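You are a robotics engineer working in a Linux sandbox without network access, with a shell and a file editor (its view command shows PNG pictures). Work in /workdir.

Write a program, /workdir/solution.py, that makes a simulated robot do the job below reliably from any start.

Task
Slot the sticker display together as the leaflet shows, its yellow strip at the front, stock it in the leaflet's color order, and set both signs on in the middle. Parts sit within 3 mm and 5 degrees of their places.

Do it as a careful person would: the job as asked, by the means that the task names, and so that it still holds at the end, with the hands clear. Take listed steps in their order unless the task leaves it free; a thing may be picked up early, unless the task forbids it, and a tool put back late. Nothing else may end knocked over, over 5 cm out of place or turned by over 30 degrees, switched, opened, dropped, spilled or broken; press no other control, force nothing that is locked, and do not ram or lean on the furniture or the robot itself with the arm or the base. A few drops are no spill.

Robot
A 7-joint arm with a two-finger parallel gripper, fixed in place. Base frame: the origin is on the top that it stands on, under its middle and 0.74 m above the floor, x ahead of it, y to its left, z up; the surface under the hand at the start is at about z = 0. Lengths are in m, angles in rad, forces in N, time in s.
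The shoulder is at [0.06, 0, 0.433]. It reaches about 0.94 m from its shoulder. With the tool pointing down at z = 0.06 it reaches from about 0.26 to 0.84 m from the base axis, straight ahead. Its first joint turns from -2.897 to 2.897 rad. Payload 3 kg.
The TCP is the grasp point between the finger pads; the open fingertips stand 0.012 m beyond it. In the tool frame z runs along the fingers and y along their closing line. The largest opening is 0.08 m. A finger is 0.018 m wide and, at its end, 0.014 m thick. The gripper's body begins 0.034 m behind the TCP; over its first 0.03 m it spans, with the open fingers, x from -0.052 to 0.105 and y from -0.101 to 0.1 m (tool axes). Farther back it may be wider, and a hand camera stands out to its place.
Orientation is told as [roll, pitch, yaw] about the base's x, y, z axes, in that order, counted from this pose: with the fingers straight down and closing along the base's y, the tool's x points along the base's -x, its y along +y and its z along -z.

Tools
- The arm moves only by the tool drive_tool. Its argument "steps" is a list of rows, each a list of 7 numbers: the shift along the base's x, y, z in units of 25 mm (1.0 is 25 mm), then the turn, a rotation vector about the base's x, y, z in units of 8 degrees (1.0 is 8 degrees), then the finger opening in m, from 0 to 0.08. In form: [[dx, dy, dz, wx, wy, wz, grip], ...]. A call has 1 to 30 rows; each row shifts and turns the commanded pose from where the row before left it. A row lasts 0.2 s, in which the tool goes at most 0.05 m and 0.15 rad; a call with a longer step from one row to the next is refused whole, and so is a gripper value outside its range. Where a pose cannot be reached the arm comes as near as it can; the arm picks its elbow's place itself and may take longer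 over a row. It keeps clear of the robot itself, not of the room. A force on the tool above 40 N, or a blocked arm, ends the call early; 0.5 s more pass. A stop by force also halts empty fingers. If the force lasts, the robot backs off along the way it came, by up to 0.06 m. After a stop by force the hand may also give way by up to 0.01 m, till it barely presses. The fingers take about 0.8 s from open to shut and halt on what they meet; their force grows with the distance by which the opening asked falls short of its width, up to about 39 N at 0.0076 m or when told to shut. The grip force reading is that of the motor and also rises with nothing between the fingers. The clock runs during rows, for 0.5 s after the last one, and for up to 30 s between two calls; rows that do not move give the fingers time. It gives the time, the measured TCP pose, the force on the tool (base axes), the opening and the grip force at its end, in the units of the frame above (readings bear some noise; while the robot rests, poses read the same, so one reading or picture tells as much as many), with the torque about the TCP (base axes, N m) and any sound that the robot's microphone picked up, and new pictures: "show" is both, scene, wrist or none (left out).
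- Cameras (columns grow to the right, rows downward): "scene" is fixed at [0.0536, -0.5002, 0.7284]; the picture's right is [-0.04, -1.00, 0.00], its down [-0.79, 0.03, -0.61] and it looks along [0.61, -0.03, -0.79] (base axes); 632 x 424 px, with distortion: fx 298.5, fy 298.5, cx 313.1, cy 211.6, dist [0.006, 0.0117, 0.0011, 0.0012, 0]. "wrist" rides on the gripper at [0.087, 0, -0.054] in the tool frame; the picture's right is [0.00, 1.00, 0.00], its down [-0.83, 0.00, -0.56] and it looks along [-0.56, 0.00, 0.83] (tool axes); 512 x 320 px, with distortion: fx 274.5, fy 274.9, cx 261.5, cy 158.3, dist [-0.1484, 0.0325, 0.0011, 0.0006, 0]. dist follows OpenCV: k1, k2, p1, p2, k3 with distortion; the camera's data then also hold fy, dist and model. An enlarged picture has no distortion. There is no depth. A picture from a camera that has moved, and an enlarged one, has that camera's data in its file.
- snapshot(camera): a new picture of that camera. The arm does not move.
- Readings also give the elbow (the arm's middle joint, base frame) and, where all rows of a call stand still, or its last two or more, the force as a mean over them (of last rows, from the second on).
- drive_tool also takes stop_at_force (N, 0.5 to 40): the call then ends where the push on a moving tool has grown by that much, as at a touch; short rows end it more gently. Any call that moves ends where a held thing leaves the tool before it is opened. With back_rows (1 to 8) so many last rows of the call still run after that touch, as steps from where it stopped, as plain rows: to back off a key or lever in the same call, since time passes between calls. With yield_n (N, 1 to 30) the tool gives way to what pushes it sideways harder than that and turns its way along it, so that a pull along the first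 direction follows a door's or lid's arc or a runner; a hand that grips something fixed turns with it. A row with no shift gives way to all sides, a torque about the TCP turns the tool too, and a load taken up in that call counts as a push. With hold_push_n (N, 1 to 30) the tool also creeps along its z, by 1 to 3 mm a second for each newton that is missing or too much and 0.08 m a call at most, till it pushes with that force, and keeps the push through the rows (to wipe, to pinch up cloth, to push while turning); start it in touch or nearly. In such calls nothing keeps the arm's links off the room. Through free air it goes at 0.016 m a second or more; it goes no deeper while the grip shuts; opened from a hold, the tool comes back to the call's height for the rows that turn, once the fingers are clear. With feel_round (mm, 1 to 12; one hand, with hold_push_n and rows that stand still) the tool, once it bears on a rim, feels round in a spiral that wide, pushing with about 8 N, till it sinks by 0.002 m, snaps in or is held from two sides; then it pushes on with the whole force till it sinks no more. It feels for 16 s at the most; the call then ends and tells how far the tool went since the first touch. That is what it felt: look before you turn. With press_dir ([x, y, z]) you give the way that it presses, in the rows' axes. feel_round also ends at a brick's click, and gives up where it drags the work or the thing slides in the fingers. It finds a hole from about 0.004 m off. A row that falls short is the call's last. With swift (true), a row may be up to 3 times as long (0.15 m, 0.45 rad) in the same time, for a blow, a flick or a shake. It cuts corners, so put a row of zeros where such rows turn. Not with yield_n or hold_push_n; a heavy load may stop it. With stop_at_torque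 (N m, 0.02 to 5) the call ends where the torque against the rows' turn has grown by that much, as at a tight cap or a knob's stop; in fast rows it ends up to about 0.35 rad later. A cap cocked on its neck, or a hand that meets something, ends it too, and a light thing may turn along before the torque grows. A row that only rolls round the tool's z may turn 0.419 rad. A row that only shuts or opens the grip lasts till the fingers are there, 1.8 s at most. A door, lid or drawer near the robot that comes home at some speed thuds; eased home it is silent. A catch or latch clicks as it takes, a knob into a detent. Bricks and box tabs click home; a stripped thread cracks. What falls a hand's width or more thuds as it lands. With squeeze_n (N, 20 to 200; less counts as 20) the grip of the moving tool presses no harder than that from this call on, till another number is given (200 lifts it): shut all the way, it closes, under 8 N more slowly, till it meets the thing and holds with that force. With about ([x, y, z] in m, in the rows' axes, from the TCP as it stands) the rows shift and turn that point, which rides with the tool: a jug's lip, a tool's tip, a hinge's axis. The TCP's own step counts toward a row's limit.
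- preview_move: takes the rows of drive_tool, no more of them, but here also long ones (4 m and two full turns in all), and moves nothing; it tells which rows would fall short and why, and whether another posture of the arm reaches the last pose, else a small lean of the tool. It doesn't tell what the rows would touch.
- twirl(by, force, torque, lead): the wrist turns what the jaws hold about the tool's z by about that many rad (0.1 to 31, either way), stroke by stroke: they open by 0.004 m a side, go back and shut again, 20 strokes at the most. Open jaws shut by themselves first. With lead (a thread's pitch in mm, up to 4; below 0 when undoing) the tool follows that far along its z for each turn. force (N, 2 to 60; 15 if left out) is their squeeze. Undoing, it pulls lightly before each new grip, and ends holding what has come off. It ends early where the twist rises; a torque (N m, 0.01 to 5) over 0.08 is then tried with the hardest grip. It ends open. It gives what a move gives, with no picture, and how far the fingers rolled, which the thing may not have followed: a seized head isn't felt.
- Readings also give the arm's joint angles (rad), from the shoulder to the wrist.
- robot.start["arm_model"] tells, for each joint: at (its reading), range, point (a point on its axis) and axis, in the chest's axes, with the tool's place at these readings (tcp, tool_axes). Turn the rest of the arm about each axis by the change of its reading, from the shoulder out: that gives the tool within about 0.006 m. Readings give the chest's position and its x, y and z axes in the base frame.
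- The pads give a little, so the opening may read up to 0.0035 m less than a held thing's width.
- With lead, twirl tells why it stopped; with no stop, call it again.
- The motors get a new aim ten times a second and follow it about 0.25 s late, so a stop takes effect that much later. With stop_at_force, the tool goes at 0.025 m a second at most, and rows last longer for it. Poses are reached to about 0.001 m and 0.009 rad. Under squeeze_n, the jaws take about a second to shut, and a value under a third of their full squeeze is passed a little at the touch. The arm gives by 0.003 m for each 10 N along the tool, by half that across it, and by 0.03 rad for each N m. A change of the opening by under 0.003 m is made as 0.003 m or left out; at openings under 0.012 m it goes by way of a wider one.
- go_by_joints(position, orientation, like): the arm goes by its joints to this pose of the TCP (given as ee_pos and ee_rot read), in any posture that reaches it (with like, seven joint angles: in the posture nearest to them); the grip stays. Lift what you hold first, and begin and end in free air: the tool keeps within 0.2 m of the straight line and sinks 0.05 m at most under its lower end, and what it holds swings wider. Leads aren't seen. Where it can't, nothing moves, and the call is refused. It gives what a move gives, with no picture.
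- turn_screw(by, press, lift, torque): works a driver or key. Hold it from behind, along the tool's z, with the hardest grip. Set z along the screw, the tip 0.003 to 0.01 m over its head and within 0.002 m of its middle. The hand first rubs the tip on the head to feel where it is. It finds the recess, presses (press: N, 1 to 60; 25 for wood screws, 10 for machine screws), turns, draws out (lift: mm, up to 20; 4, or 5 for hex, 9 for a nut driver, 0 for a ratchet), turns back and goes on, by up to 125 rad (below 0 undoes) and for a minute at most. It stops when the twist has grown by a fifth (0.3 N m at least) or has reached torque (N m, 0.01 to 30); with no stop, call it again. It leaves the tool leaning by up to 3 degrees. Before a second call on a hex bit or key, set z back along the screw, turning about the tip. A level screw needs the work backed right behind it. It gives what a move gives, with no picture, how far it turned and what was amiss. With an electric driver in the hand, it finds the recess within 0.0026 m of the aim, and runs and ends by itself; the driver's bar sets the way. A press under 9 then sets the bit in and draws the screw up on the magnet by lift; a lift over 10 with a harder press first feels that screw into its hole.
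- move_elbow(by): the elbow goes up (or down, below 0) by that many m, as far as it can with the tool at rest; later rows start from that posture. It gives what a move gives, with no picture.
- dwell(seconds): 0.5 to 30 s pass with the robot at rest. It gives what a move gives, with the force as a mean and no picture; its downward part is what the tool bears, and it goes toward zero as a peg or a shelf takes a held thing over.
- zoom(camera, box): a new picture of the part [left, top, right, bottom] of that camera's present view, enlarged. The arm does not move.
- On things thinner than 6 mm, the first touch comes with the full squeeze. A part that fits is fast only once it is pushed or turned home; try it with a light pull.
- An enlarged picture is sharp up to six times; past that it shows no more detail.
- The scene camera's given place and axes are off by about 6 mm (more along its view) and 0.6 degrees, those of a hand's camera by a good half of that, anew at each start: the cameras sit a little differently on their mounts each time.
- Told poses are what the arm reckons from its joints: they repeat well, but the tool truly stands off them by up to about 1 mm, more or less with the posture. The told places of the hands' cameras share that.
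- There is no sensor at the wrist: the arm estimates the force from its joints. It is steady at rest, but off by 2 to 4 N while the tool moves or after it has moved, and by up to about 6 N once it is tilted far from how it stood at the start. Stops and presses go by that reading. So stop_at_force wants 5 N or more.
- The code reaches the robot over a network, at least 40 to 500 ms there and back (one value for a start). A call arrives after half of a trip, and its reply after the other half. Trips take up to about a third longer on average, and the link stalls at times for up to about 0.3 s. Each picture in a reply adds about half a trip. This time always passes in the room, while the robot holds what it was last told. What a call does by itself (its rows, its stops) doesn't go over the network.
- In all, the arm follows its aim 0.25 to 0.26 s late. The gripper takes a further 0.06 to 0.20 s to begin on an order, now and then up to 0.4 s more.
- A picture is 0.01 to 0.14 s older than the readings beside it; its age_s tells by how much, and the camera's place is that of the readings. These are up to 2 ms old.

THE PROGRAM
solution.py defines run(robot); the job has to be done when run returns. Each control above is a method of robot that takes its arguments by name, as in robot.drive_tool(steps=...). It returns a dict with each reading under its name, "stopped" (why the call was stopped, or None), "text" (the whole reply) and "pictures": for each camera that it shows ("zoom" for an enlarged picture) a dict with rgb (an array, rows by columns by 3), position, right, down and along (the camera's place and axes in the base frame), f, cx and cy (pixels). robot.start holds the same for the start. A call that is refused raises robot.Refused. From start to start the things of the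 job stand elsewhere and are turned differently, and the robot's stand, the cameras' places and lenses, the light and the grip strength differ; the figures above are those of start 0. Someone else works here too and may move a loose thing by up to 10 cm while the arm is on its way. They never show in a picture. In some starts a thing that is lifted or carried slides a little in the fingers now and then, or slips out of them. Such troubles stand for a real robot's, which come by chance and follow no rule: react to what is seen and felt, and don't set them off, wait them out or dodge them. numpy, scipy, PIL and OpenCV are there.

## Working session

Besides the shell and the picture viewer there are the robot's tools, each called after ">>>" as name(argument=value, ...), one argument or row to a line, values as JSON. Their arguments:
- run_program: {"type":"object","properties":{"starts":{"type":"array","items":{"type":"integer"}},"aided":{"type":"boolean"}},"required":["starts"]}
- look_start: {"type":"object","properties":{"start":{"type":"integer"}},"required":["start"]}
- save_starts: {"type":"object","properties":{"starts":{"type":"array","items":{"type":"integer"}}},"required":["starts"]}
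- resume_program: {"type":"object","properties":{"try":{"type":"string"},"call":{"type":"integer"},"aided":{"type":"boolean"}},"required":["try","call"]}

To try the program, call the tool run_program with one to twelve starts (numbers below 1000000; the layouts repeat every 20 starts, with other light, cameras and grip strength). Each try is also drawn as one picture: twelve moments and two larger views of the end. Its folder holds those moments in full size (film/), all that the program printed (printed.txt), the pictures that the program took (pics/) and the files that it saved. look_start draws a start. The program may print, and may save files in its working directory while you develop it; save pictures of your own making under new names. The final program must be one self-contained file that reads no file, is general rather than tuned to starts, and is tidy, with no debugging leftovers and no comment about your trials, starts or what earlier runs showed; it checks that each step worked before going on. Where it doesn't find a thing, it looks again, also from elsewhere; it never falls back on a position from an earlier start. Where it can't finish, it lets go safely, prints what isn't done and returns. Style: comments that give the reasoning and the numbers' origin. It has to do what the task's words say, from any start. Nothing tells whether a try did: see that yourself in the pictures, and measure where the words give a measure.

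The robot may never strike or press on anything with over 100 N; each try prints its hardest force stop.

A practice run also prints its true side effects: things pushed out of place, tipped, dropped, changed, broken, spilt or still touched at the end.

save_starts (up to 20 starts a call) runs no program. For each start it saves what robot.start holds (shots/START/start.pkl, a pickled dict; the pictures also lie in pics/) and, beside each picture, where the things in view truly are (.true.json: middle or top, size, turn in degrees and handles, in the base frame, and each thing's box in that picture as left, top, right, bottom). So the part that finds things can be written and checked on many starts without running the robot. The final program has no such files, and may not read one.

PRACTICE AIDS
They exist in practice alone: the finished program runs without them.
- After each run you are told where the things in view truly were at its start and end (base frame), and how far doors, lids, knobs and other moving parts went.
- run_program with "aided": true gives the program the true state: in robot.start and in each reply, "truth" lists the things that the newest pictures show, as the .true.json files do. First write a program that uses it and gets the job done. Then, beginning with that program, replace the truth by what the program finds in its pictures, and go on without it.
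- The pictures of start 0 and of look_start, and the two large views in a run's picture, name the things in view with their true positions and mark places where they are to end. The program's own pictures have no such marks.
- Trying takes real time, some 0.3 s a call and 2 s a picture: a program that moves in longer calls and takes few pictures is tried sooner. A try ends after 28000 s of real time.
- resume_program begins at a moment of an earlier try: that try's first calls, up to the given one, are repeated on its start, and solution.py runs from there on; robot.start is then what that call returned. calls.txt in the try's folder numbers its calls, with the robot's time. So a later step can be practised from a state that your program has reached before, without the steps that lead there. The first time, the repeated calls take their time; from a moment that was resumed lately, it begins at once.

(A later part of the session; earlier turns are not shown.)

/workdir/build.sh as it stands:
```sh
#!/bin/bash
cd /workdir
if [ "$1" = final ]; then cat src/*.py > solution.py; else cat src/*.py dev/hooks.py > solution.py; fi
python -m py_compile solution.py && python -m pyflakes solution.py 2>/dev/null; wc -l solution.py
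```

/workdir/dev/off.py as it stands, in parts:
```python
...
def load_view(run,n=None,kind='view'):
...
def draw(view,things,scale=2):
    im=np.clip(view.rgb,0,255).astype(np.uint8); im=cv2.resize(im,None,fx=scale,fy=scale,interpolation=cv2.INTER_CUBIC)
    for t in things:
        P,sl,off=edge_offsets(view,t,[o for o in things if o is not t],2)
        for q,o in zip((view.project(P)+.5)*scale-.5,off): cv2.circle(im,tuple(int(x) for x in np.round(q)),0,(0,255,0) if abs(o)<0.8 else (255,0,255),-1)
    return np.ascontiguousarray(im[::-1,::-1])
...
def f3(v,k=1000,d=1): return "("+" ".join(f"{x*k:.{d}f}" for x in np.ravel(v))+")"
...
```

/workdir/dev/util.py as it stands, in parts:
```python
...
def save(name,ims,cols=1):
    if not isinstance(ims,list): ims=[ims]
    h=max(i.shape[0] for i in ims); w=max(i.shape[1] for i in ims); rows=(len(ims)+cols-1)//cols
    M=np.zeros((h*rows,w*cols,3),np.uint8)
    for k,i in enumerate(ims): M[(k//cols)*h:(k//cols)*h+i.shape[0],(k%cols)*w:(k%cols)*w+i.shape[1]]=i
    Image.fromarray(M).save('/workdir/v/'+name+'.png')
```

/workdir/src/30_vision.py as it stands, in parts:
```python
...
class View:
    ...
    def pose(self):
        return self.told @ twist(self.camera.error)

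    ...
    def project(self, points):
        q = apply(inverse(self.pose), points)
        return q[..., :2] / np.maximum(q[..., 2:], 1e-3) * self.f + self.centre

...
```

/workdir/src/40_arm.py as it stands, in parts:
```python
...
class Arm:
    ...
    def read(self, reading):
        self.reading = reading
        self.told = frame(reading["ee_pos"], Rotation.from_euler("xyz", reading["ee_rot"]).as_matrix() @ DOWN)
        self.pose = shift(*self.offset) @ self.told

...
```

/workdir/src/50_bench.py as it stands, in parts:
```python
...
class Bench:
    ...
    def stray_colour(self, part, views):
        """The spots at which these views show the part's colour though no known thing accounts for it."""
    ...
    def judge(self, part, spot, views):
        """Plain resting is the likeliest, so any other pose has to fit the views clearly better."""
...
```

```bash
cd /workdir && cat src/55_plans.py dev/hooks.py
```

```text
# ----------------------------------------------------------------------------
# Planning: a chain of carries takes a part from stop to stop, till it is in its place
# ----------------------------------------------------------------------------

PICK, PUT = 0, 1
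LEAST_ROOM = (0.0015, 0.0005)   # for the hand as it picks a part, and as it puts one: then the part guides it
MOST_LEAN = 50 * DEG
CARRY_PRICE = 3.0               # on a scale where the hand's leaning by one radian costs 1

# A stop has a price for setting the part down there, and one for leaving it there. Home is its place in the display.
Stop = collections.namedtuple("Stop", "pose price end_price home", defaults=[False])
# The hands are the tool poses and openings that the carry needs room for; blockers are the loose things in that room.
Carry = collections.namedtuple("Carry", "part grasp opening stop price hands blockers")


class Chains:
    """The prices of picking and of putting a part, at each stop and with each grasp. Stop 0 is where it is.
    They start out hopeful, and only those on the cheapest chain are checked, over and over, till that one stands."""

    def __init__(self, bench, part, stops, loose):
        self.bench, self.part, self.kinematics = bench, part, bench.arm.chain
        self.stops = [Stop(part.pose, np.inf, np.inf)] + stops
        self.grasps = [Grasp(bench.grasp, bench.held_gap + 0.001, 0)] if part is bench.held else part.grasps
        self.obstacles = Obstacles(bench.things(part))
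        # A loose thing in the way costs more than a carry, the more so if it can't be stood up again after a fall.
        self.tolls = np.array([CARRY_PRICE * (1.5 if len(thing.rests) > 1 else 3) if thing in loose else np.inf
                               for thing in self.obstacles.things])
        poses, stop_prices, self.end_prices, _ = map(np.array, zip(*self.stops))
        floors = np.minimum(lowest(poses, part.shape.corners[None, [0, -1]])[:, 0], bench.level)
        self.prices = np.stack([self.hopeful_prices(grasp, poses, floors) for grasp in self.grasps], -1)
        self.prices[PUT] += stop_prices[:, None]
        self.within_reach, self.checks, self.rooms = set(), {}, {}
        if part is bench.held:
            self.prices[PICK, 0], self.rooms[PICK, 0, 0] = 0, np.full(len(self.tolls), Obstacles.FAR)

    def hopeful_prices(self, grasp, poses, floors):
        """Leaning costs, and so do a wrist near its stop, a long turn of it, and the likes of what went wrong before."""
        tools = poses @ np.array([grasp.tool @ turn(EX, grasp.roll), grasp.tool])[:, None]
        lean, wrist = lean_of(tools), self.kinematics.wrist_turn(tools)
        prices = lean + 0.02 * (wrist - self.kinematics.middle[6]) ** 2
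        prices[PICK] += CARRY_PRICE + grasp.cost
        prices[PICK, 0] += 0.05 * abs(wrist[PICK, 0] - self.kinematics.wrist_turn(self.bench.arm.pose))
        prices[PUT] += 0.05 * abs(wrist[PUT] - wrist[PICK, 0])
        for mishap in self.bench.mishaps:       # alike means within 15 mm and 20 degrees
            prices += 1.5 * np.exp(-(((tools - mishap) / [0.5, 0.5, 0.5, 0.015]) ** 2).sum((-2, -1)))
        return np.where((lean < MOST_LEAN) & (lowest(tools, hand_blocks(grasp.gap)).min(-1) > floors), prices, np.inf)

    def tool(self, kind, s, g):
        return self.grasps[g].over(self.stops[s].pose) if kind == PICK else self.stops[s].pose @ self.grasps[g].tool

    def hands(self, kind, s, g):
        """The tool poses and openings on the way to a stop and from it, the lowest first."""
        grasp, tool = self.grasps[g], self.tool(kind, s, g)
        if kind == PICK:
            near = grasp.over(self.stops[s].pose, 0.02)
            return [(T, grasp.entry_gap) for T in [tool, between(tool, near, 0.5), near] + self.bench.column(near, 0.08)]
        # Shut, the pads may overhang the part and land on the one beside it.
        return [(T, gap) for gap, height in ((grasp.gap, 0.1), (grasp.width - 0.002, 0.02))
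                for T in [tool] + self.bench.column(tool, height)]

    def check_reach(self, kind, s):
        """The first 15 mm up must go without a change of lean: the part may still be in its holder."""
        hopefuls = np.nonzero(np.isfinite(self.prices[kind, s]))[0]
        poses = [T for g in hopefuls for tool in [self.tool(kind, s, g)]
                 for T in (tool, shift(z=0.015) @ tool, self.kinematics.eased(shift(z=0.12) @ tool))]
        self.prices[kind, s, hopefuls[~self.kinematics.solve(poses)[1].reshape(-1, 3).all(1)]] = np.inf
        self.within_reach.add((kind, s))

    def check(self, kind, s, g):
        """Raises a price to the true one. It pauses at each rise, as the link may then be of no more interest."""
        if (kind, s) not in self.within_reach:
            self.check_reach(kind, s)
        hands, rooms = self.hands(kind, s, g), np.full(len(self.tolls), Obstacles.FAR)
        if np.isinf(self.prices[kind, s, g]) or self.bench.headroom(*hands[0]) < LEAST_ROOM[PUT]:
            self.prices[kind, s, g] = np.inf
            yield True
        for tool, gap in hands:
            clear = rooms >= LEAST_ROOM[kind]
            rooms = np.minimum(rooms, self.obstacles.distances(tool, hand_blocks(gap)))
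            if toll := self.tolls[clear & (rooms < LEAST_ROOM[kind])].sum():
                self.prices[kind, s, g] += toll
                yield True
        self.prices[kind, s, g] += max(0, (1, 0.5)[kind] - rooms[rooms >= LEAST_ROOM[kind]].min() / 0.008)   # tight room costs
        self.rooms[kind, s, g] = rooms

    def cheapest(self):
        """The picks and puts of the cheapest chain of up to four carries, by the prices so far."""
        to_go = self.end_prices
        for _ in range(4):
            onward = self.prices[PUT] + to_go[:, None]
            totals = self.prices[PICK] + onward.min(0)
            to_go, before = np.minimum(to_go, totals.min(1)), to_go
            if (to_go == before).all():
                break
        chain, s = [], 0
        while to_go[s] < self.end_prices[s]:
            g = totals[s].argmin()
            chain += [(PICK, s, g), (PUT, s := onward[:, g].argmin(), g)]
        return chain

    def first_carry(self):
        """The first carry of the cheapest chain that stands the checks; or None."""
        for _ in range(4000):       # some twenty seconds' worth
            chain = self.cheapest()
            unchecked = [link for link in chain if link not in self.rooms]
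            if not unchecked:
                return self.carry(*chain[:2]) if chain else None
            for link in unchecked:
                if next(self.checks.setdefault(link, self.check(*link)), False):
                    break
        return None

    def carry(self, pick, put):
        grasp, tool = self.grasps[pick[2]], self.tool(*pick)
        # Room to spare goes into a wider opening, unless that takes a finger down to the floor.
        spare = min(self.rooms[pick].min() - 0.002, self.bench.headroom(tool, grasp.entry_gap) / (abs(tool[2, 1]) + 0.01))
        blocked = (self.rooms[pick] < LEAST_ROOM[PICK]) | (self.rooms[put] < LEAST_ROOM[PUT])
        return Carry(self.part, grasp, min(OPEN, grasp.entry_gap + np.clip(spare, 0, 0.012)), self.stops[put[1]],
                     self.prices[pick] + self.prices[put], self.hands(*pick) + self.hands(*put),
                     list(itertools.compress(self.obstacles.things, blocked)))



# ---- dev hooks (not part of the final program)
import time as _time, pickle as _pickle, traceback as _tb, os as _os, json as _json
_CFG = _json.load(open('/workdir/dev/cfg.json'))
_LOG = open("log.txt", "w")
_S = dict(n=0, truth=[], job=None, t0=_time.time(), k=0, sim=0)
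class _Stop(BaseException): pass
def log(*a):
    print(f"[{_S['n']:3d} {_S['sim']:4.0f}s]", *a, file=_LOG, flush=True)
def _f(v, k=1000, d=1):
    return "(" + " ".join(f"{x*k:.{d}f}" for x in np.ravel(v)) + ")"
def _six(T):
    s = untwist(T); return _f(s[:3]) + _f(s[3:], 1 / DEG)
class _Robot:
    def __init__(self, r, start): self.r = r; self.start = start; self.Refused = r.Refused
    def __getattr__(self, name):
        fn = getattr(self.r, name)
        def call(**kw):
            if _time.time() - _S['t0'] > _CFG['real']: raise _Stop('watchdog')
            if _S['n'] - _S.get('n0', 0) >= _CFG.get('calls', 1e9): raise _Stop('calls')
            out = fn(**kw); _S['n'] += 1; _S['sim'] = out.get('time_s', _S['sim'])
            if out.get('truth'): _S['truth'] = out['truth']
            if name == 'drive_tool':
                _S['text'] = out['text']
                if out['stopped'] and 'stop_at_force' not in kw or out['stopped'] and 'force' not in str(out['stopped']) and 'touch' not in str(out['stopped']): log('STOPPED', out['stopped'], '|', out['text'][:300].replace('\n', ' '))
                for line in out['text'].split('\n'):
                    if 'sound' in line.lower() or 'heard' in line.lower(): log('SOUND', line)
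            return out
        return call
def _wrap(cls, name, after=None, before=None):
    fn = getattr(cls, name)
    def w(self, *a, **k):
        ctx = before(self, *a, **k) if before else None
        try: out = fn(self, *a, **k)
        except Trouble as e:
            if not getattr(e, 'logged', 0):
                log('TROUBLE in', name, ':', e); e.logged = 1
                if 'short' in str(e): log('   goal', _f(a[0][-1][:3, 3]) if name == 'move' else '', 'text', _S['text'].replace('\n', ' ')[:900])
            raise
        if after: after(self, ctx, out, *a, **k)
        return out
    setattr(cls, name, w)
def _state(self):
    return dict(gap=self.arm.gap, error=self.camera.error, gain=self.camera.gain, hand=self.arm.pose, reading={k: v for k, v in self.arm.reading.items() if k in ('ee_pos', 'ee_rot', 'finger_gap', 'time_s', 'joint angles')},
                things={t.name: t.pose for t in self.backdrop() + [self.mat] if t.name != 'holder'}, holders=[(t.shape.size[0], t.pose) for t in self.holders], placed=[p.name for p in self.parts if p.placed],
                held=self.held and self.held.name, bare=self.bare.votes.astype(np.float16), grasp=self.grasp, truth=_S['truth'], mount=self.mount, offset=self.arm.offset, held_gap=self.held_gap, taken_from=self.taken_from,
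                sequence=[p.name for p in self.sequence], doubt=[p.name for p in self.parts if p.in_doubt], mishaps=self.mishaps, aim=self.arm.aim, last_seen={p.name: p.last_seen for p in self.parts}, grip=self.arm.grip, ceiling=self.ceiling)
def _restore(job, d):
    job.by = {t.name: t for t in job.parts + [job.base, job.leaflet, job.mat, job.table, job.pedestal]}
    for name, pose in d['things'].items(): job.by[name].pose = pose
    job.holders = [Thing('holder', holder_shape(l / MM), P) for l, P in d['holders']]
    for name in d['placed']: job.by[name].placed = True
    job.held = job.by[d['held']] if d['held'] else None; job.grasp = d['grasp']; job.held_gap = d.get('held_gap', d['gap']); job.taken_from = d.get('taken_from')
    job.camera.error, job.camera.gain, job.ceiling = d['error'], d['gain'], d.get('ceiling', 0.135)
    job.mount, job.arm.offset, job.arm.grip = d.get('mount', job.mount), d.get('offset', np.zeros(3)), d.get('grip', OPEN)
    job.bare.votes = d['bare'].astype(float)
    if 'sequence' in d: job.sequence = [job.by[n] for n in d['sequence']]
    for i, p in enumerate(job.sequence[9:-1]): assign(p, i // 3, 2 - i % 3)
    for n in d.get('doubt', []): job.by[n].in_doubt = True
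    job.mishaps = list(d.get('mishaps', []))
    for n, v in d.get('last_seen', {}).items(): job.by[n].last_seen = v
def _dump(self, view, name):
    _pickle.dump(dict(_state(self), rgb=view.rgb.astype(np.uint8), told=view.told, f=view.f, centre=view.centre), open(f"{name}{_S['n']:03d}.pkl", "wb"))
_wrap(Bench, 'snap', lambda self, ctx, view, *a, **k: _dump(self, view, 'view'))
def _true(self, part):
    key = {'side': 'side', 'rail': 'rail', 'box': part.name.split()[0]}.get(part.name.split()[1], part.name.split()[0])
    L = _S['truth'] if isinstance(_S['truth'], list) else _S['truth'].get('things', [])
    L = [t for t in L if key in t['name'] and 'centre' in t]
    if not L or part.pose is None: return ''
    t = min(L, key=lambda t: np.linalg.norm(t['centre'] - part.middle))
    return ' TRUE-est ' + _f(self.base.pose[:3, :3].T @ (t['centre'] - part.middle), d=0) + ' tilt %s/%.0f' % (t.get('tilt'), np.arccos(np.clip(part.pose[2, 2], -1, 1)) / DEG) + ' yaw %.0f' % ((t['yaw'] - heading(part.pose[:3, 0]) / DEG + 45) % 90 - 45)
def _track(self, before, out, part, view, *a):
    if out is False or (out and (apart(before, part.pose)[0] > 0.003 or apart(before, part.pose)[1] > 0.05)):
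        log('  track', part.name, out, 'merit %.2f' % _S.get('merit', 0), _six(inverse(before) @ part.pose), _true(self, part))
_wrap(Job, 'track', _track, lambda self, part, view, *a: part.pose)
_refine = refine
def refine(*a):
    _S['merit'] = _refine(*a); return _S['merit']
_fit = fit
def fit(*a):
    out = _fit(*a); _S['share'] = out[0]; return out
_wrap(Bench, 'seek', lambda self, c, out, part, *a, **k: _S.get('started') and log('  seek', part.name, out, out and _f(part.middle), _true(self, part)))
def _sd(self, before, out, view):
    d = apart(before, self.base.pose)
    if not out or _S['share'] < 0.8 or d[0] > 0.0007 or d[1] > 0.004: log('  display', out, 'share %.2f' % _S['share'], _six(inverse(before) @ self.base.pose))
_wrap(Job, 'sight_display', _sd, lambda self, view: self.base.pose)
def _sh(self, before, out, view):
    log('  held merit %.2f' % out, _six(inverse(before) @ self.grasp), 'gap %.1f' % (self.arm.gap * 1000), _true(self, self.held))
    if _CFG.get('scene') and self.held:
        v = View(self.robot.start['pictures']['scene'], Camera()); u = v.project(self.held.middle)
        u = np.clip(u, (66, 44), (566, 380)); box = [int(x) for x in np.r_[u - (66, 44), u + (66, 44)]]
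        _dump(self, View(self.robot.zoom(camera='scene', box=box)['pictures']['zoom'], Camera()), 'scene')
_wrap(Job, 'sight_held', _sh, lambda self, view: self.grasp)
def _lower(self, c, out, goal, *a):
    T = inverse(self.base.pose); r = self.arm.reading
    log('  lower h=%.1f' % (out * 1000), 'off', _f((T[:3, :3] @ (self.held.pose[:3, 3] - goal[:3, 3]))[:2]), 'F', _f(T[:3, :3] @ r['contact_force'], 1, 0), '' if r['stopped'] else 'free', 'LIMIT' if 'limit' in str(r['stopped']) else '')
_wrap(Job, 'lower', _lower)
def _take(self, c, out, part, grasp):
    log('  took', part.name, _f(grasp.tool[:3, 3], d=0), 'w %.0f open %.0f gap %.1f lean %.0f roll %.0f price %.2f' % (grasp.width * 1000, _S['carry'].opening * 1000, self.arm.gap * 1000, lean_of(self.arm.pose) / DEG, grasp.roll / DEG, _S['carry'].price), 'r %.2f' % np.linalg.norm(self.arm.pose[:2, 3]), c)
def _pre(self, part):
    _S['started'] = 1; log(part.name.upper(), 'real %.0f cpu %.0f j3 %.1f' % (_time.time() - _S['t0'], _time.process_time(), self.arm.reading['joint angles'][2]))
    _pickle.dump(_state(self), open(f"state{_S['n']:03d}.pkl", "wb"))
    if part.name == _CFG.get('until'): raise _Stop('until')
_wrap(Job, 'take', _take, lambda self, part, plan: _true(self, part))
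_wrap(Job, 'advance', None, _pre)
_wrap(Job, 'approach', lambda self, c, out, w: (_S.update(carry=out), out is None and log('  already in place')))
_wrap(Job, 'set_down', lambda self, c, out, goal, gap: log('  parked at', _f(apply(inverse(self.base.pose), goal[:3, 3]), d=0), 'up', goal[2, :3].round(1)))
_wrap(Bench, 'lose', None, lambda self, part: log('  LOST', part.name))
_wrap(Arm, 'unwind', lambda self, c, out: log('  unwound', c, self.reading['joint angles']), lambda self: self.reading['joint angles'])
def _insp(self, c, out, part, views):
    m = frame(part.shape.middle); d = apart(self.nearest_place(part) @ m, part.pose @ m)
    log('  inspect', part.name, 'ok' if out else 'BAD', len(views), 'merit %.2f %.1f mm %.1f deg' % (_S['merit'], d[0] * 1000, d[1] / DEG), _f(apply(inverse(self.base.pose), part.pose[:3, 3]) - np.array(part.place) * MM), _true(self, part))
_wrap(Job, 'inspect', _insp)
def _refit(self, before, out, part, view):
    if part is _S.get('taking'):
        log('  last look %.2f' % out, _six(inverse(before) @ part.pose), _true(self, part))
_wrap(Job, 'refit', _refit, lambda self, part, view: part.pose)
_wrap(Job, 'close_in', lambda *a: _S.update(taking=None), lambda self, part, plan: _S.update(taking=part))
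_search = search
def search(*a, **k):
    out = _search(*a, **k); _S.setdefault('finds', []).append(round(float(out[0]), 2)); return out
_wrap(Bench, 'judge', lambda self, c, out, part, *a: log('  STUDIED', part.name, out, _S['finds'], 'own %.2f' % _S['merit'], out and ('at ' + _f(apply(inverse(self.base.pose), part.middle), d=0) + ' up %s' % part.pose[2, :3].round(2)), _true(self, part)), lambda self, *a: _S.update(finds=[], merit=0))
_wrap(Job, 'recover', None, lambda self: (_S.update(taking=None), log('  RECOVER', self.held and self.held.name)))
_wrap(Job, 'review', None, lambda self: log('REVIEW'))
_wrap(Job, 'plan', lambda self, c, out, part, *a, **k: (_time.process_time() - c > 2 or not out) and log('  plan', part.name, 'cpu %.1f' % (_time.process_time() - c), out and out.part.name), lambda *a, **k: _time.process_time())
for _n in ('insert', 'hover', 'travel', 'move', 'find', 'make_sure_of'): _wrap(Job, _n)
# drops on purpose: cfg "drops": {part name or "box": share of the carry}
_travel = Job.travel
def _dropping(self, goal):
    want = _CFG.get('drops', {}); key = self.held and next((k for k in want if k in self.held.name and _S.setdefault('dropped', []).count(k) < want[k] and self.held.name not in _S['dropped']), None)
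    if key:
        _S['dropped'] += list({key, self.held.name}); path = self.route(goal); rng = np.random.default_rng(_S['n'])
        k = int(len(path) * rng.uniform(0.15, 0.9)); self.arm.follow(path[:k + 1], pace=0.03); g = self.arm.grip
        self.arm.grip = self.arm.gap + 0.004; self.arm.follow(path[k + 1:k + 3] or path[-1:], pace=0.03); self.arm.set_grip(g)
        log('  DROPPED ON PURPOSE', self.held.name, 'from %.0f mm' % ((self.underside(self.arm.pose) - self.level) * 1000)); self.check_hold()
    _travel(self, goal)
Job.travel = _dropping
_run = run
def run(robot):
    start = robot.start
    if 'arm_model' not in start or start['time_s'] > 1:
        def _when(folder, n): return float([l for l in open(f'{folder}/calls.txt') if l.split()[0] == str(n)][0].split()[1])
        folder, n = min(_CFG['resume'], key=lambda r: abs(_when(*r) - start['time_s'])); _S['n'] = n; _S['n0'] = n
        log('RESUMED', folder, n, start.get('time_s'), start.get('joint angles'))
        start = _pickle.load(open(f'{folder}/start.pkl', 'rb'))
        f = f'{folder}/state{n:03d}.pkl'
        d = _pickle.load(open(f if _os.path.exists(f) else f'{folder}/view{n:03d}.pkl', 'rb'))
        def prepare(job):
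            _S['started'] = 1; _restore(job, d); job.arm.read(robot.start if 'ee_pos' in robot.start else dict(start, **d['reading'])); job.arm.aim = job.arm.told
        Job.prepare = prepare
    _pickle.dump(start, open('start.pkl', 'wb'))
    try: _run(_Robot(robot, start))
    except _Stop as e: log('STOP', e)
    except Exception: log(_tb.format_exc()); raise
    log('END real %.0f' % (_time.time() - _S['t0']))
```

```bash
cd /workdir && cat src/60_job.py
```

```text
# ----------------------------------------------------------------------------
# The job
# ----------------------------------------------------------------------------

TOUCH = 6           # N; the force reading wanders by up to 4 while the arm moves
SEATED = 0.004      # half the shortest way in (a slot's 8 mm): a part that touches lower than this is home
TIME_ALLOWED = 2100 # s, three times what the job takes


class Job(Bench):
    def __init__(self, robot):
        super().__init__(robot)
        self.structure, self.stock, (small, header) = frame_parts(), boxes(), signs()
        small.carrier, header.carrier = self.structure[4], self.structure[7]
        self.sequence = self.structure + [small, *self.stock.values(), header]
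        self.parts = list(self.sequence)

    # ---- keeping track

    def refit(self, part, view):
        """Brings a resting part's pose up to date, if the view bears that out. Returns the merit."""
        before = part.pose
        merit = refine(part, [view], self.backdrop(part), inverse(part.pose) @ frame(part.middle),
                       [0.002, 0.002, 0, 0, 0, 0.03], [0.008, 0.008, 0, 0, 0, 0.12])
        part.pose = part.pose if merit > GOOD else before
        return merit

    def track(self, part, view, exactly=True):
        """Checks a resting part against a view. Returns whether it is there, or None if the view can't tell."""
        if not view.shows(view.project(apply(part.pose, part.shape.corners))).any():
            return None
        match, seen = agreement(part, [view], self.backdrop(part))
        if seen < 0.4:
            return None
        if match > 0.4 and not exactly or self.refit(part, view) > GOOD:
            return True
        return None if match > 0 else False

    def notice(self, view):
        """Checks the loose parts against a view: someone may have moved one, out of sight or into it."""
        for part in self.parts:
            if part.pose is None or part.placed or part is self.held:
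                continue
            distance = np.linalg.norm((part.middle - self.arm.pose[:3, 3])[:2])
            there = self.track(part, view, distance < 0.13)
            if there is False:
                self.lose(part)
            elif there is None and distance < 0.25:
                if (np.linalg.norm(self.stray_colour(part, [view]) - part.middle, axis=1) < 0.13).sum() > 100:
                    self.seek(part, [view], SURE, part.stances[:1])
        for part in self.parts:
            if part.pose is None:
                self.seek(part, [view], SURE)
        self.bare.add(view, self.things())

    def make_out(self, part, views):
        """Whether these views show the part for sure, or else a close look at the largest patch of its colour does."""
        if self.seek(part, views, SURE):
            return True
        spots = self.stray_colour(part, views)
        if len(spots) < 10:
            return False
        spots = spots[::1 + len(spots) // 200]
        company = np.linalg.norm(spots[:, None] - spots, axis=2) < 0.04
        return self.study(part, spots[company[company.sum(1).argmax()]].mean(0))

    def find(self, part):
        """Looks round where the part was last seen, then all over the mat."""
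        for azimuth in (0, 120, 240) if part.last_seen is not None else ():
            view = self.look_at(part.last_seen, heading(part.last_seen) / DEG + azimuth, 75, 0.38)
            if view and self.make_out(part, [view]):
                return
        part.last_seen = None
        if not any(self.make_out(part, self.sweep(turned)) for turned in (0, 60)):
            raise Trouble(f"the {part.name} was not found")

    def sight_display(self, view):
        """Refits the base together with what is on it, as the arm's reckoning differs from pose to pose.
        Returns False if it had to be searched for."""
        group = [self.base] + [part for part in self.parts if part.placed]
        seats = [inverse(self.base.pose) @ thing.pose for thing in group]

        def fits(view):
            spread = [0.0015, 0.0015, 0.0005, 0.0005, 0.0005, 0.005]
            return fit(group, [view], self.backdrop(*group), self.base.pose, spread, (5, 3, 2, 2))[0] > 0.5

        if fits(view):
            return True
        for azimuth in (90, 30, 150):
            view = self.look_at(self.base.middle, self.facing + azimuth, 70, 0.4)
            if view and fits(view):
                return False
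            merit, pose = search(self.base, [view] if view else [], self.backdrop(*group), [stance(self.base.shape, np.eye(4))],
                                 within(self.base.middle, 0.25, lambda points: self.level))
            if merit > LIKELY:
                for thing, seat in zip(group, seats):
                    thing.pose = frame([*pose[:2, 3], self.base.pose[2, 3]]) @ turn(EZ, heading(pose[:3, 0])) @ seat
                if fits(view):
                    return False
        raise Trouble("the display is not where it was")

    def sight_held(self, view):
        """Finds how the part sits in the fingers: it can slide and swivel between the pads, but little else."""
        part = self.held
        merit = refine(part, [view], self.backdrop(part), self.grasp,
                       [0.001, 0.0002, 0.0005, 0.003, 0.008, 0.003], [0.005, 0.0002, 0.005, 0.003, 0.08, 0.003],
                       [shift(z=-drop * MM) @ part.pose for drop in (5, 10, 15)]
                       + [self.arm.pose @ turn(EY, swivel * DEG) @ inverse(self.grasp) for swivel in (-5, 5)])
        self.grasp = inverse(part.pose) @ self.arm.pose
        return merit

    def inspect(self, part, views):
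        """Whether the views bear out that the part is in its place."""
        before = part.pose
        if refine(part, views, self.backdrop(part), frame(part.shape.middle),
                  [0.001, 0.0007, 0.0005, 0.005, 0.005, 0.01], [0.005, 0.002, 0.005, 0.05, 0.05, 0.03]) < GOOD:
            part.pose = before
            return False
        self.tell_ends(part, views)
        return self.sits_right(part)

    def confirm(self, part, went_well):
        """Checks a part that has just been let go. The view from above may mislead,
        so it is enough only for a part that went straight in."""
        place, views = self.nearest_place(part), []
        seat = inverse(self.base.pose) @ shift(z=place[2, 3] - part.pose[2, 3]) @ part.pose
        for azimuth in (None, 50, 130):
            view = self.snap() if azimuth is None else self.look_at(part.middle, self.facing + azimuth, 56, 0.26)
            if view and self.sight_display(view):
                views.append(view)
                part.pose = self.base.pose @ seat
                if (went_well or azimuth) and self.inspect(part, views):
                    return True
        part.in_doubt = True
        return False

    def places(self, part):
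        """The poses in which the part is in its place."""
        place = self.base.pose @ shift(*np.array(part.place) * MM)
        if part.carrier and part.carrier.placed:    # a rail has some play in its notches
            place = place @ shift(y=apply(inverse(place), apply(part.carrier.pose, part.carrier.shape.size[2] * EZ))[1])
        return [place @ turn(EZ, angle * DEG) for angle in part.turns]

    def nearest_place(self, part):
        return min(self.places(part), key=lambda place: apart(place, part.pose)[1])

    def sits_right(self, part):
        """The task allows 3 mm and 5 degrees; a fifth of that is kept for the error of the measure."""
        middle = frame(part.shape.middle)
        distance, angle = apart(self.nearest_place(part) @ middle, part.pose @ middle)
        return distance < 0.0024 and angle < 4 * DEG

    # ---- choosing what to do

    def parking(self, part, needed):
        """Stops on bare mat. If the part has to make room for some hands, it may stay at those that do so."""
        def appeal(spots):
            """Easy reach, room for the hand beside the display, and not by the table's edge in front of it."""
            on_base = apply(inverse(self.base.pose), spots)
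            cost = (np.maximum(0, abs(np.linalg.norm(spots, axis=1) - 0.56) - 0.1)
                    + np.maximum(0, 0.21 - np.linalg.norm(on_base, axis=1)) + 2 * np.maximum(0, -0.07 - on_base[:, 1]))
            if needed:
                nearest = np.min([np.linalg.norm((spots - tool[:3, 3])[:, :2], axis=1) for tool, _ in needed], axis=0)
                cost += 2.5 * np.maximum(0, 0.17 - nearest)
            return -0.2 * cost

        def makes_room(pose):
            points = apply(pose, part.shape.skin[::8])
            return all(distances_to_blocks(apply(inverse(tool), points), hand_blocks(gap)).min() > 0.015 for tool, gap in needed)

        return [Stop(pose, 0.4 - 10 * merit + 0.5 * apart(pose, part.pose)[0],
                     CARRY_PRICE * (k > 0) if needed is not None and makes_room(pose) else np.inf)
                for k, resting in enumerate(part.rests)
                for pose, merit in self.bare.free_poses(part.shape, resting, self.things(part), appeal)]

    def plan(self, part, needed=None, pinned=()):
        """The next carry toward getting the part to its place, or only out of the way of some needed hands.
        It may be that of a neighbour that has to make room first. None if there is no way."""
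        stops = [Stop(place, 0, 0, True) for place in self.places(part)] if needed is None else []
        carry = stops and Chains(self, part, stops, []).first_carry()
        if carry and carry.price < 2 * CARRY_PRICE:     # no longer chain can be cheaper
            return carry
        stops, pinned = stops + self.parking(part, needed), [*pinned, part]
        while stops:
            loose = [other for other in self.parts if not (other.placed or other in pinned or self.held or len(pinned) > 3)]
            carry = Chains(self, part, stops, loose).first_carry()
            if not carry or not carry.blockers:
                return carry
            if first := self.plan(carry.blockers[0], (needed or []) + carry.hands, pinned):
                return first
            pinned.append(carry.blockers[0])
        return None

    # ---- taking and putting

    def make_sure_of(self, part):
        if part.pose is not None and part.in_doubt:
            spot = part.middle
            if not self.study(part, spot):
                part.last_seen = spot
        if part.pose is None:
            self.find(part)
        if part.in_doubt and not self.study(part, part.middle):
            raise Trouble(f"the {part.name} could not be made out")

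    def approach(self, wanted):
        """Looks from above the grasp till the plan stands, and returns its first carry.
        None if the part turns out to be in its place."""
        self.unwind()
        for attempt in range(7):
            for part in self.parts:
                # What has gone from sight may now stand in the hand's way.
                if part is wanted or part.pose is None and part.last_seen is not None:
                    self.make_sure_of(part)
            if self.sits_right(wanted):
                return None
            carry = self.plan(wanted)
            if carry is None:
                wanted.in_doubt = True
                raise Trouble(f"there is no way to grip the {wanted.name}")
            if carry.part.in_doubt:
                self.make_sure_of(carry.part)
                continue
            over = self.aloft(carry.grasp.over(carry.part.pose, 0.02))
            distance, angle = apart(self.arm.pose, over)
            self.arm.grip = carry.opening
            if attempt and distance < 0.03 and angle < 0.3:
                return carry
            self.travel(over)
            self.notice(self.snap())
        raise Trouble(f"the {wanted.name} does not keep still")

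    def close_in(self, part, grasp):
        """Comes down till the fingertips are just over the part, and looks once more."""
        near = grasp.over(part.pose, 0.02)
        self.move(self.column(near, (self.arm.pose - near)[2, 3])[::-1] + [near], pace=0.03)
        view = self.snap()
        if agreement(part, [view], self.backdrop(part))[1] > 0.4 and self.refit(part, view) < POOR:
            part.in_doubt = True
        distance, angle = apart(near, grasp.over(part.pose, 0.02))
        if part.in_doubt or distance > 0.004 or angle > 4 * DEG:
            raise Trouble("it is not where it was seen")

    def take(self, part, grasp):
        """Grips the part and lifts it."""
        arm, tool = self.arm, grasp.over(part.pose)
        try:
            self.move([grasp.over(part.pose, 0.015), tool], pace=0.005, stop_at_force=2 * TOUCH)
            arm.set_grip(0.0, squeeze_n=200 if part.firm else 20)       # no limit, or the least that the gripper offers
            if not max(grasp.width - 0.0045, 0.0006) < arm.gap < grasp.width + 0.002:
                raise Trouble(f"the fingers closed to {arm.gap / MM:.0f} mm")
        except Trouble:
            self.mishaps.append(tool)
            part.in_doubt = True
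            raise
        # The pads centre the part and square it; the rest of the hand's error stays in the grasp.
        self.grasp = grasp.tool @ twist(untwist(inverse(tool) @ arm.pose) * [1, 0, 1, 0, 1, 0])
        self.held, self.held_gap, self.taken_from = part, arm.gap, part.pose
        self.move(self.column(arm.pose, 0.02), pace=0.008)
        # What stands by itself is better put back than carried with half the pads off it.
        if not (part.holder or part.carrier):
            self.sight_held(self.snap())
            if apart(self.grasp, grasp.tool)[0] > 0.007:
                self.set_down(self.taken_from, grasp.gap)
                raise Trouble("it slid in the fingers")

    def hover(self, pose):
        """Holds the part at this pose, and looks at it and at what is below."""
        arm, over = self.arm, pose @ self.grasp
        if np.linalg.norm((arm.pose - over)[:2, 3]) < 0.01 and apart(arm.pose, over)[1] < 0.2:
            self.move([shift(z=max(0, (over - arm.pose)[2, 3])) @ arm.commanded, over], pace=0.01)
        else:
            self.travel(over)
        view = self.snap()
        if self.sight_held(view) < POOR:
            raise Trouble("it is not seen in the fingers")
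        return view

    def beside(self, goal, offsets):
        """The goal, moved by these frames about its own origin and along the display's axes."""
        site = frame(goal[:3, 3], self.base.pose[:3, :3])
        return site @ offsets @ inverse(site) @ goal

    def lower(self, goal, way, aside=(0, 0, 0), landed_at=None):
        """Brings the held part down a way, so many mm aside, till it touches. If it has landed on something, it is
        lifted off that first. Returns how far it is above the goal."""
        lift, top = ([], np.inf) if landed_at is None else ([shift(z=0.002) @ self.arm.commanded], landed_at / MM + 2)
        path = self.beside(goal, shift(*np.multiply(aside, MM)) @ way.frames(top)) @ self.grasp
        self.arm.follow([*lift, *path], pace=0.005, stop_at_force=TOUCH)
        self.check_hold()
        return (self.held.pose - goal)[2, 3]

    def insert(self, part, goal):
        """The tightest fits leave 0.4 mm a side, and the arm's aim has steps of 1 mm. So a part that lands on a rim
        is tried a little to one side; after a round of that, it is looked at anew. Returns whether it went straight in."""
        seat, way = inverse(self.base.pose) @ goal, part.way
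        nudges = [sign * nudge for nudge in way.nudges for sign in (1, -1)]
        for attempt in range(3):
            view = self.hover(self.beside(self.base.pose @ seat, shift(z=0.012) @ way.frames()[0]))
            if not self.sight_display(view):
                continue
            goal, aside = self.nearest_place(part), np.zeros(3)
            height = self.lower(goal, way)
            went_well = abs(height) < 0.0015 and not attempt
            # A stop where there is no rim may be the force reading's own doing.
            tries = [aside] * int(min(abs(height / MM - rim) for rim in way.rims) > 2.5) + nudges
            while height > SEATED and tries:
                before, nudge = height, tries.pop(0)
                height = self.lower(goal, way, aside + nudge, height)
                if height < before - 0.003:     # past one rim, on to the next
                    aside, tries = aside + nudge, list(nudges)
            if height <= SEATED:
                return went_well
        self.mishaps.append(self.base.pose @ seat @ self.grasp)
        raise Trouble(f"the {part.name} does not go in")

    def set_down(self, goal, gap):
        """Lowers the held part to a pose on the floor. It settles there, however it sat in the fingers."""
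        part = self.held
        self.lower(goal, STRAIGHT_DOWN)
        self.let_go(gap)
        part.pose = goal

    def let_go(self, gap):
        self.held = None
        self.arm.set_grip(gap)
        self.move(self.column(self.arm.commanded, 0.06), pace=0.015)

    def advance(self, wanted):
        """One carry toward getting this part into its place."""
        carry = self.approach(wanted)
        if carry is None:
            wanted.placed = True
            return
        part, grasp, goal = carry.part, carry.grasp, carry.stop.pose
        self.close_in(part, grasp)
        self.take(part, grasp)
        if carry.stop.home:
            went_well = self.insert(part, goal)
            self.let_go(grasp.gap)
            part.placed = self.confirm(part, went_well)
        else:
            self.notice(self.hover(shift(z=0.03) @ goal))
            self.set_down(goal, grasp.gap)

    def recover(self):
        """After a step that failed: leaves the hand empty and in free air."""
        arm = self.arm
        if not self.held:
            arm.set_grip(max(arm.grip, arm.gap + 0.008, 0.0122))
        arm.follow(self.column(arm.commanded, (self.aloft(arm.pose) - arm.pose)[2, 3]), pace=0.015)
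        self.check_hold()
        if self.held:
            carry = self.plan(self.held, needed=[])
            goal = carry.stop.pose if carry else self.taken_from
            self.travel(shift(z=0.03) @ goal @ self.grasp)
            self.set_down(goal, max(self.held_gap + 0.01, 0.0122))

    def see_to(self, part):
        """Tries till the part is in its place, or six tries have gone wrong."""
        reason, setbacks = "it does not sit right", 0
        for _ in range(14):
            if part.placed or setbacks == 6:
                break
            if self.arm.reading["time_s"] > TIME_ALLOWED:
                reason = "the time is up"
                break
            try:
                if self.held:
                    self.recover()
                self.advance(part)
            except Trouble as trouble:
                reason, setbacks = str(trouble), setbacks + 1
                with contextlib.suppress(Trouble):
                    self.recover()
        if not part.placed:
            print(f"The {part.name} is given up for now: {reason}.")

    def review(self):
        """Looks the whole display over from two sides. A part in doubt gets views of its own."""
        views = [self.look_at(self.around(0, 0, 0.05), self.facing + azimuth, 56, 0.3) for azimuth in (55, 125)]
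        views = [view for view in views if view and self.sight_display(view)]
        for part in self.parts:
            if part.placed and views and agreement(part, views, self.backdrop(part))[1] > 0.4:
                before = part.pose
                if self.inspect(part, views) or self.confirm(part, False):
                    continue
                if part in self.structure:      # the rest pins it by now
                    part.pose = before
                    print(f"The {part.name} may be out of its place.")
                else:
                    part.placed = False

    def prepare(self):
        """Finds everything, and lists the parts in the order of the leaflet's steps."""
        views = self.survey()
        self.find_parts(views)
        order = self.read_leaflet()
        self.sequence[9:-1] = [assign(self.stock[order[row, column]], row, column) for row in range(3) for column in (2, 1, 0)]

    def assemble(self):
        for part in self.sequence:
            self.see_to(part)
            if part in self.structure and not part.placed:      # all that follows rests on it
                return
        self.review()
        for part in self.sequence:
            self.see_to(part)

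    def withdraw(self):
        with contextlib.suppress(Trouble):
            self.recover()
            self.travel(self.aloft(self.arm.pose, 0.1))


def run(robot):
    job = Job(robot)
    try:
        job.prepare()
        job.assemble()
    except Trouble as trouble:
        print(f"Stopped: {trouble}.")
    job.withdraw()
    left = [part.name for part in job.sequence if not part.placed]
    print("Not in place: " + ", ".join(left) + "." if left else "The display is built, stocked and signed.")
```

```bash
cd /workdir && cat dev/off.py && cat dev/tries.py && cat dev/slides.py && ls runs | tail -30
```

```text
# offline helpers: load solution + a saved view as a Job
import sys, os, pickle, glob, time
sys.path.insert(0,'/workdir/dev')
exec(''.join(open(f).read() for f in sorted(glob.glob('/workdir/src/*.py'))))
from util import save
class FakeRobot:
    def __init__(s,start): s.start=start
_h=open('/workdir/dev/hooks.py').read(); exec(_h[_h.index('def _restore'):_h.index('def _dump')])
def load_view(run,n=None,kind='view'):
    d0=glob.glob(f'/workdir/runs/{run}')[0]
    f=sorted(glob.glob(d0+'/view*.pkl'))[-1] if n is None else f'{d0}/{kind}{n:03d}.pkl'
    d=pickle.load(open(f,'rb'))
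    st=d0+'/start.pkl'
    job=Job(FakeRobot(pickle.load(open(st if os.path.exists(st) else f"/workdir/shots/{int(d0.split('start')[-1])%20}/start.pkl",'rb'))))
    _restore(job,d); H=d['hand']
    job.arm.read(dict(job.arm.reading,finger_gap=d['gap'])); job.arm.pose=job.arm.aim=H; job.truth=d['truth']
    if 'rgb' not in d: return job,None
    T=d['told']
    view=View(dict(rgb=d['rgb'],position=T[:3,3],right=T[:3,0],down=T[:3,1],along=T[:3,2],f=d['f'],cx=d['centre'][0],cy=d['centre'][1]),job.camera if kind=='view' else Camera(),Thing('hand',fingers_shape(round(d['gap']/MM*2)/2),H))
    return job,view
def draw(view,things,scale=2):
    im=np.clip(view.rgb,0,255).astype(np.uint8); im=cv2.resize(im,None,fx=scale,fy=scale,interpolation=cv2.INTER_CUBIC)
    for t in things:
        P,sl,off=edge_offsets(view,t,[o for o in things if o is not t],2)
        for q,o in zip((view.project(P)+.5)*scale-.5,off): cv2.circle(im,tuple(int(x) for x in np.round(q)),0,(0,255,0) if abs(o)<0.8 else (255,0,255),-1)
    return np.ascontiguousarray(im[::-1,::-1])
def dry_run(job,verbose=True,only=None):
    for w in job.sequence if only is None else [job.by[only]]:
        for k in range(7):
            if w.placed: break
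            t=time.time(); c=job.plan(w)
            if not c:
                print('   FAIL',w.name,'r %.2f'%np.linalg.norm(w.middle[:2]),f3(apply(inverse(job.base.pose),w.middle),d=0),'t %.1f'%(time.time()-t)); w.pose=job.places(w)[0]; w.placed=True; break
            part,last,goal=c.part,c.stop.home,c.stop.pose
            l=lean_of(c.grasp.over(part.pose))/DEG
            if verbose or not last or c.price>4.5 or time.time()-t>2: print('  ',w.name,'|',part.name if part is not w else '','' if last else 'PARK '+f3(apply(inverse(job.base.pose),goal[:3,3]),d=0)+str(goal[2,:3].round(1)),f3(c.grasp.tool[:3,3],d=0),'w %.0f'%(c.grasp.width*1000),'lean %.0f %.0f'%(l,lean_of(goal@c.grasp.tool)/DEG),'roll %.0f'%(c.grasp.roll/DEG),'price %.2f open %.0f t %.1f'%(c.price-3,c.opening*1000,time.time()-t))
            if not part.carrier and not part.holder:
                cells=np.argwhere(np.isfinite(job.bare.votes)); job.bare.votes[tuple(cells[np.linalg.norm(job.bare.points(cells)-part.middle*[1,1,0],axis=1)<0.045].T)]=1
            part.pose=goal; part.placed=last
        else: print('   LOOP',w.name)
def f3(v,k=1000,d=1): return "("+" ".join(f"{x*k:.{d}f}" for x in np.ravel(v))+")"
def six(T):
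    s=untwist(T); return f3(s[:3])+f3(s[3:],1/DEG)
if __name__=='__main__':
    # off.py run scale cols n n n : overlays with the poses known at the next saved view
    run,scale,cols=sys.argv[1],int(sys.argv[2]),int(sys.argv[3]); ims=[]
    for n in sys.argv[4:]:
        job,view=load_view(run,int(n)); ims.append(draw(view,job.things(),scale) if scale>1 else np.ascontiguousarray(view.rgb.astype(np.uint8)[::-1,::-1]))
        cv2.putText(ims[-1],n,(4,14),0,0.5,(255,0,255),1)
    save('a',ims,cols)
import re,sys,glob,collections
R=collections.defaultdict(list)
for f in sorted(glob.glob(f'/workdir/runs/{sys.argv[1]}_start*/log.txt')):
    hs=[];name='';nb=0;s=f.split('start')[-1].split('/')[0]
    for l in open(f):
        m=re.search(r'took (\w+ \w+) ',l)
        if m: name=m.group(1); hs=[]
        m=re.search(r'lower h=(\S+) off \((\S+) (\S+)\)',l)
        if m: hs.append(float(m.group(1)))
        if 'parked' in l: hs=[]
        if hs and ('inspect' in l or 'TROUBLE' in l):
            key=name if 'box' not in name else 'box %d'%nb
            if 'box' in name and ' ok ' in l: nb+=1
            R[key].append(s+':'+(','.join('%.0f'%h for h in hs[:7])+('..%d'%len(hs) if len(hs)>7 else '')) if len(hs)>1 else '.'); hs=[]
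for k,v in R.items(): print(k,' '.join(v))
import re,sys,glob
for f in sorted(glob.glob(f'/workdir/runs/{sys.argv[1]}_start*/log.txt')):
    out=[];name='';n=0;prev=''
    L=open(f).read().split('\n')
    for i,l in enumerate(L):
        m=re.search(r'\] ([A-Z ]+) real',l)
        if m: name=m.group(1).lower(); stage='lift'
        m=re.search(r'took (\w+ \w+) \((.*?)\)',l)
        if m: name=m.group(1); n+=1; stage='carry'
        m=re.search(r'held merit (\S+) \((\S+) (\S+) (\S+)\)\((\S+) (\S+) (\S+)\)',l)
        if m:
            x,y,z,a,b,c=map(float,m.groups()[1:])
            if (x*x+z*z)**.5>2.2 or abs(b)>2: out.append(f'{name}/{stage} {(x*x+z*z)**.5:.0f}mm {b:.0f}d')
        m=re.search(r'row (\d+): the held thing left.*ee_pos: \[(.*?)\]',l)
        if m: out.append(f'{name}/{stage} OUT z={m.group(2).split()[-1]}')
    print(f.split('/')[-2],n,'; '.join(out))
016_start3
017_start3
018_start40
018_start41
018_start42
018_start43
018_start45
018_start47
018_start50
018_start51
018_start53
018_start54
018_start55
018_start57
019_start61
019_start62
019_start64
019_start66
019_start67
019_start68
019_start70
019_start71
019_start73
019_start74
019_start75
019_start77
020_start73
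021_start0
021_start15
021_start2
```

```bash
cd /workdir && cat > /tmp/judge.py <<'EOF'
exec(open('/workdir/dev/off.py').read().split("if __name__")[0])
_search=search
F=[]
def search(*a,**k):
    t=time.time(); out=_search(*a,**k); F.append((round(float(out[0]),2),round(time.time()-t,1))); return out
ims=[]
for run,name,ns in [('019_start71','teal box',(377,379,382)),('019_start71','teal box',(453,455,458)),('019_start64','red box',None),('019_start67','green box',(422,)),('019_start75','middle rail',(115,))]:
    if ns is None:
        fs=sorted(int(f[-7:-4]) for f in glob.glob(f'/workdir/runs/{run}/view*.pkl')); ns=[n for n in fs if n>=319][:3]
    job,v=load_view(run,ns[-1]); views=[load_view(run,n)[1] for n in ns]
    for w in views: w.camera=job.camera
    part=job.by[name]; old=part.pose; part.pose=None; part.last_seen=None; job.held=None
    spots=job.stray_colour(part,views)
    if len(spots)<10: print(run,name,'no spots'); continue
    spots = spots[::1 + len(spots) // 200]
    company = np.linalg.norm(spots[:, None] - spots, axis=2) < 0.04
    spot=spots[company[company.sum(1).argmax()]].mean(0)
    F.clear(); ok=job.judge(part,spot,views)
    L=job.truth if isinstance(job.truth,list) else job.truth.get('things',[])
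    key='rail' if 'rail' in name else name.split()[0]
    print(run,name,ns,ok,F,'spot',f3(spot,d=0), ok and (f3(part.middle,d=0),part.pose[2,:3].round(2)))
    for t in L:
        if key in t['name']: print('    true',t['name'],f3(t['centre'],d=0),t.get('tilt'),t.get('yaw'))
    if ok:
        for w in views:
            im=draw(w,[part],2); c=(w.size-1-w.project(part.middle))*2
            x,y=np.clip(c.astype(int)-100,0,np.array(im.shape[1::-1])-200); ims.append(im[y:y+200,x:x+200])
save('a',ims,6)
EOF
python /tmp/judge.py
```

```text
019_start71 teal box (377, 379, 382) True [(0.98, 0.8), (1.68, 0.8)] spot (701 -162 29) ('(706 -166 30)', array([-0.02,  0.91, -0.42]))
    true teal sticker box (704 -166 30) 115 -137.0
019_start71 teal box (453, 455, 458) True [(1.02, 0.8), (1.69, 0.7)] spot (701 -162 29) ('(706 -166 30)', array([-0.02,  0.91, -0.42]))
    true teal sticker box (705 -166 30) 115 -137.0
019_start64 red box [319, 321, 324] True [(0.86, 0.5), (1.59, 0.4)] spot (693 43 30) ('(689 54 41)', array([ 0.01, -0.48,  0.88]))
    true red sticker box (688 53 41) 29 20.0
019_start67 green box (422,) True [(1.71, 0.2)] spot (735 238 30) ('(750 249 19)', array([0., 1., 0.]))
    true green sticker box (750 249 18) 90 132.0
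019_start75 middle rail (115,) True [(0.86, 0.5), (1.5, 0.2)] spot (370 -101 28) ('(401 -67 34)', array([0.1 , 0.98, 0.19]))
    true slotted rail (428 -74 20) 0 45.0
    true slotted rail (404 -70 15) 111 46.0
    true slotted rail (546 161 38) 0 45.0
```

```bash
cd /workdir && echo '{"real": 1000, "scene": 0, "resume": []}' > dev/cfg.json && ./build.sh
```

```text
2289 solution.py
```

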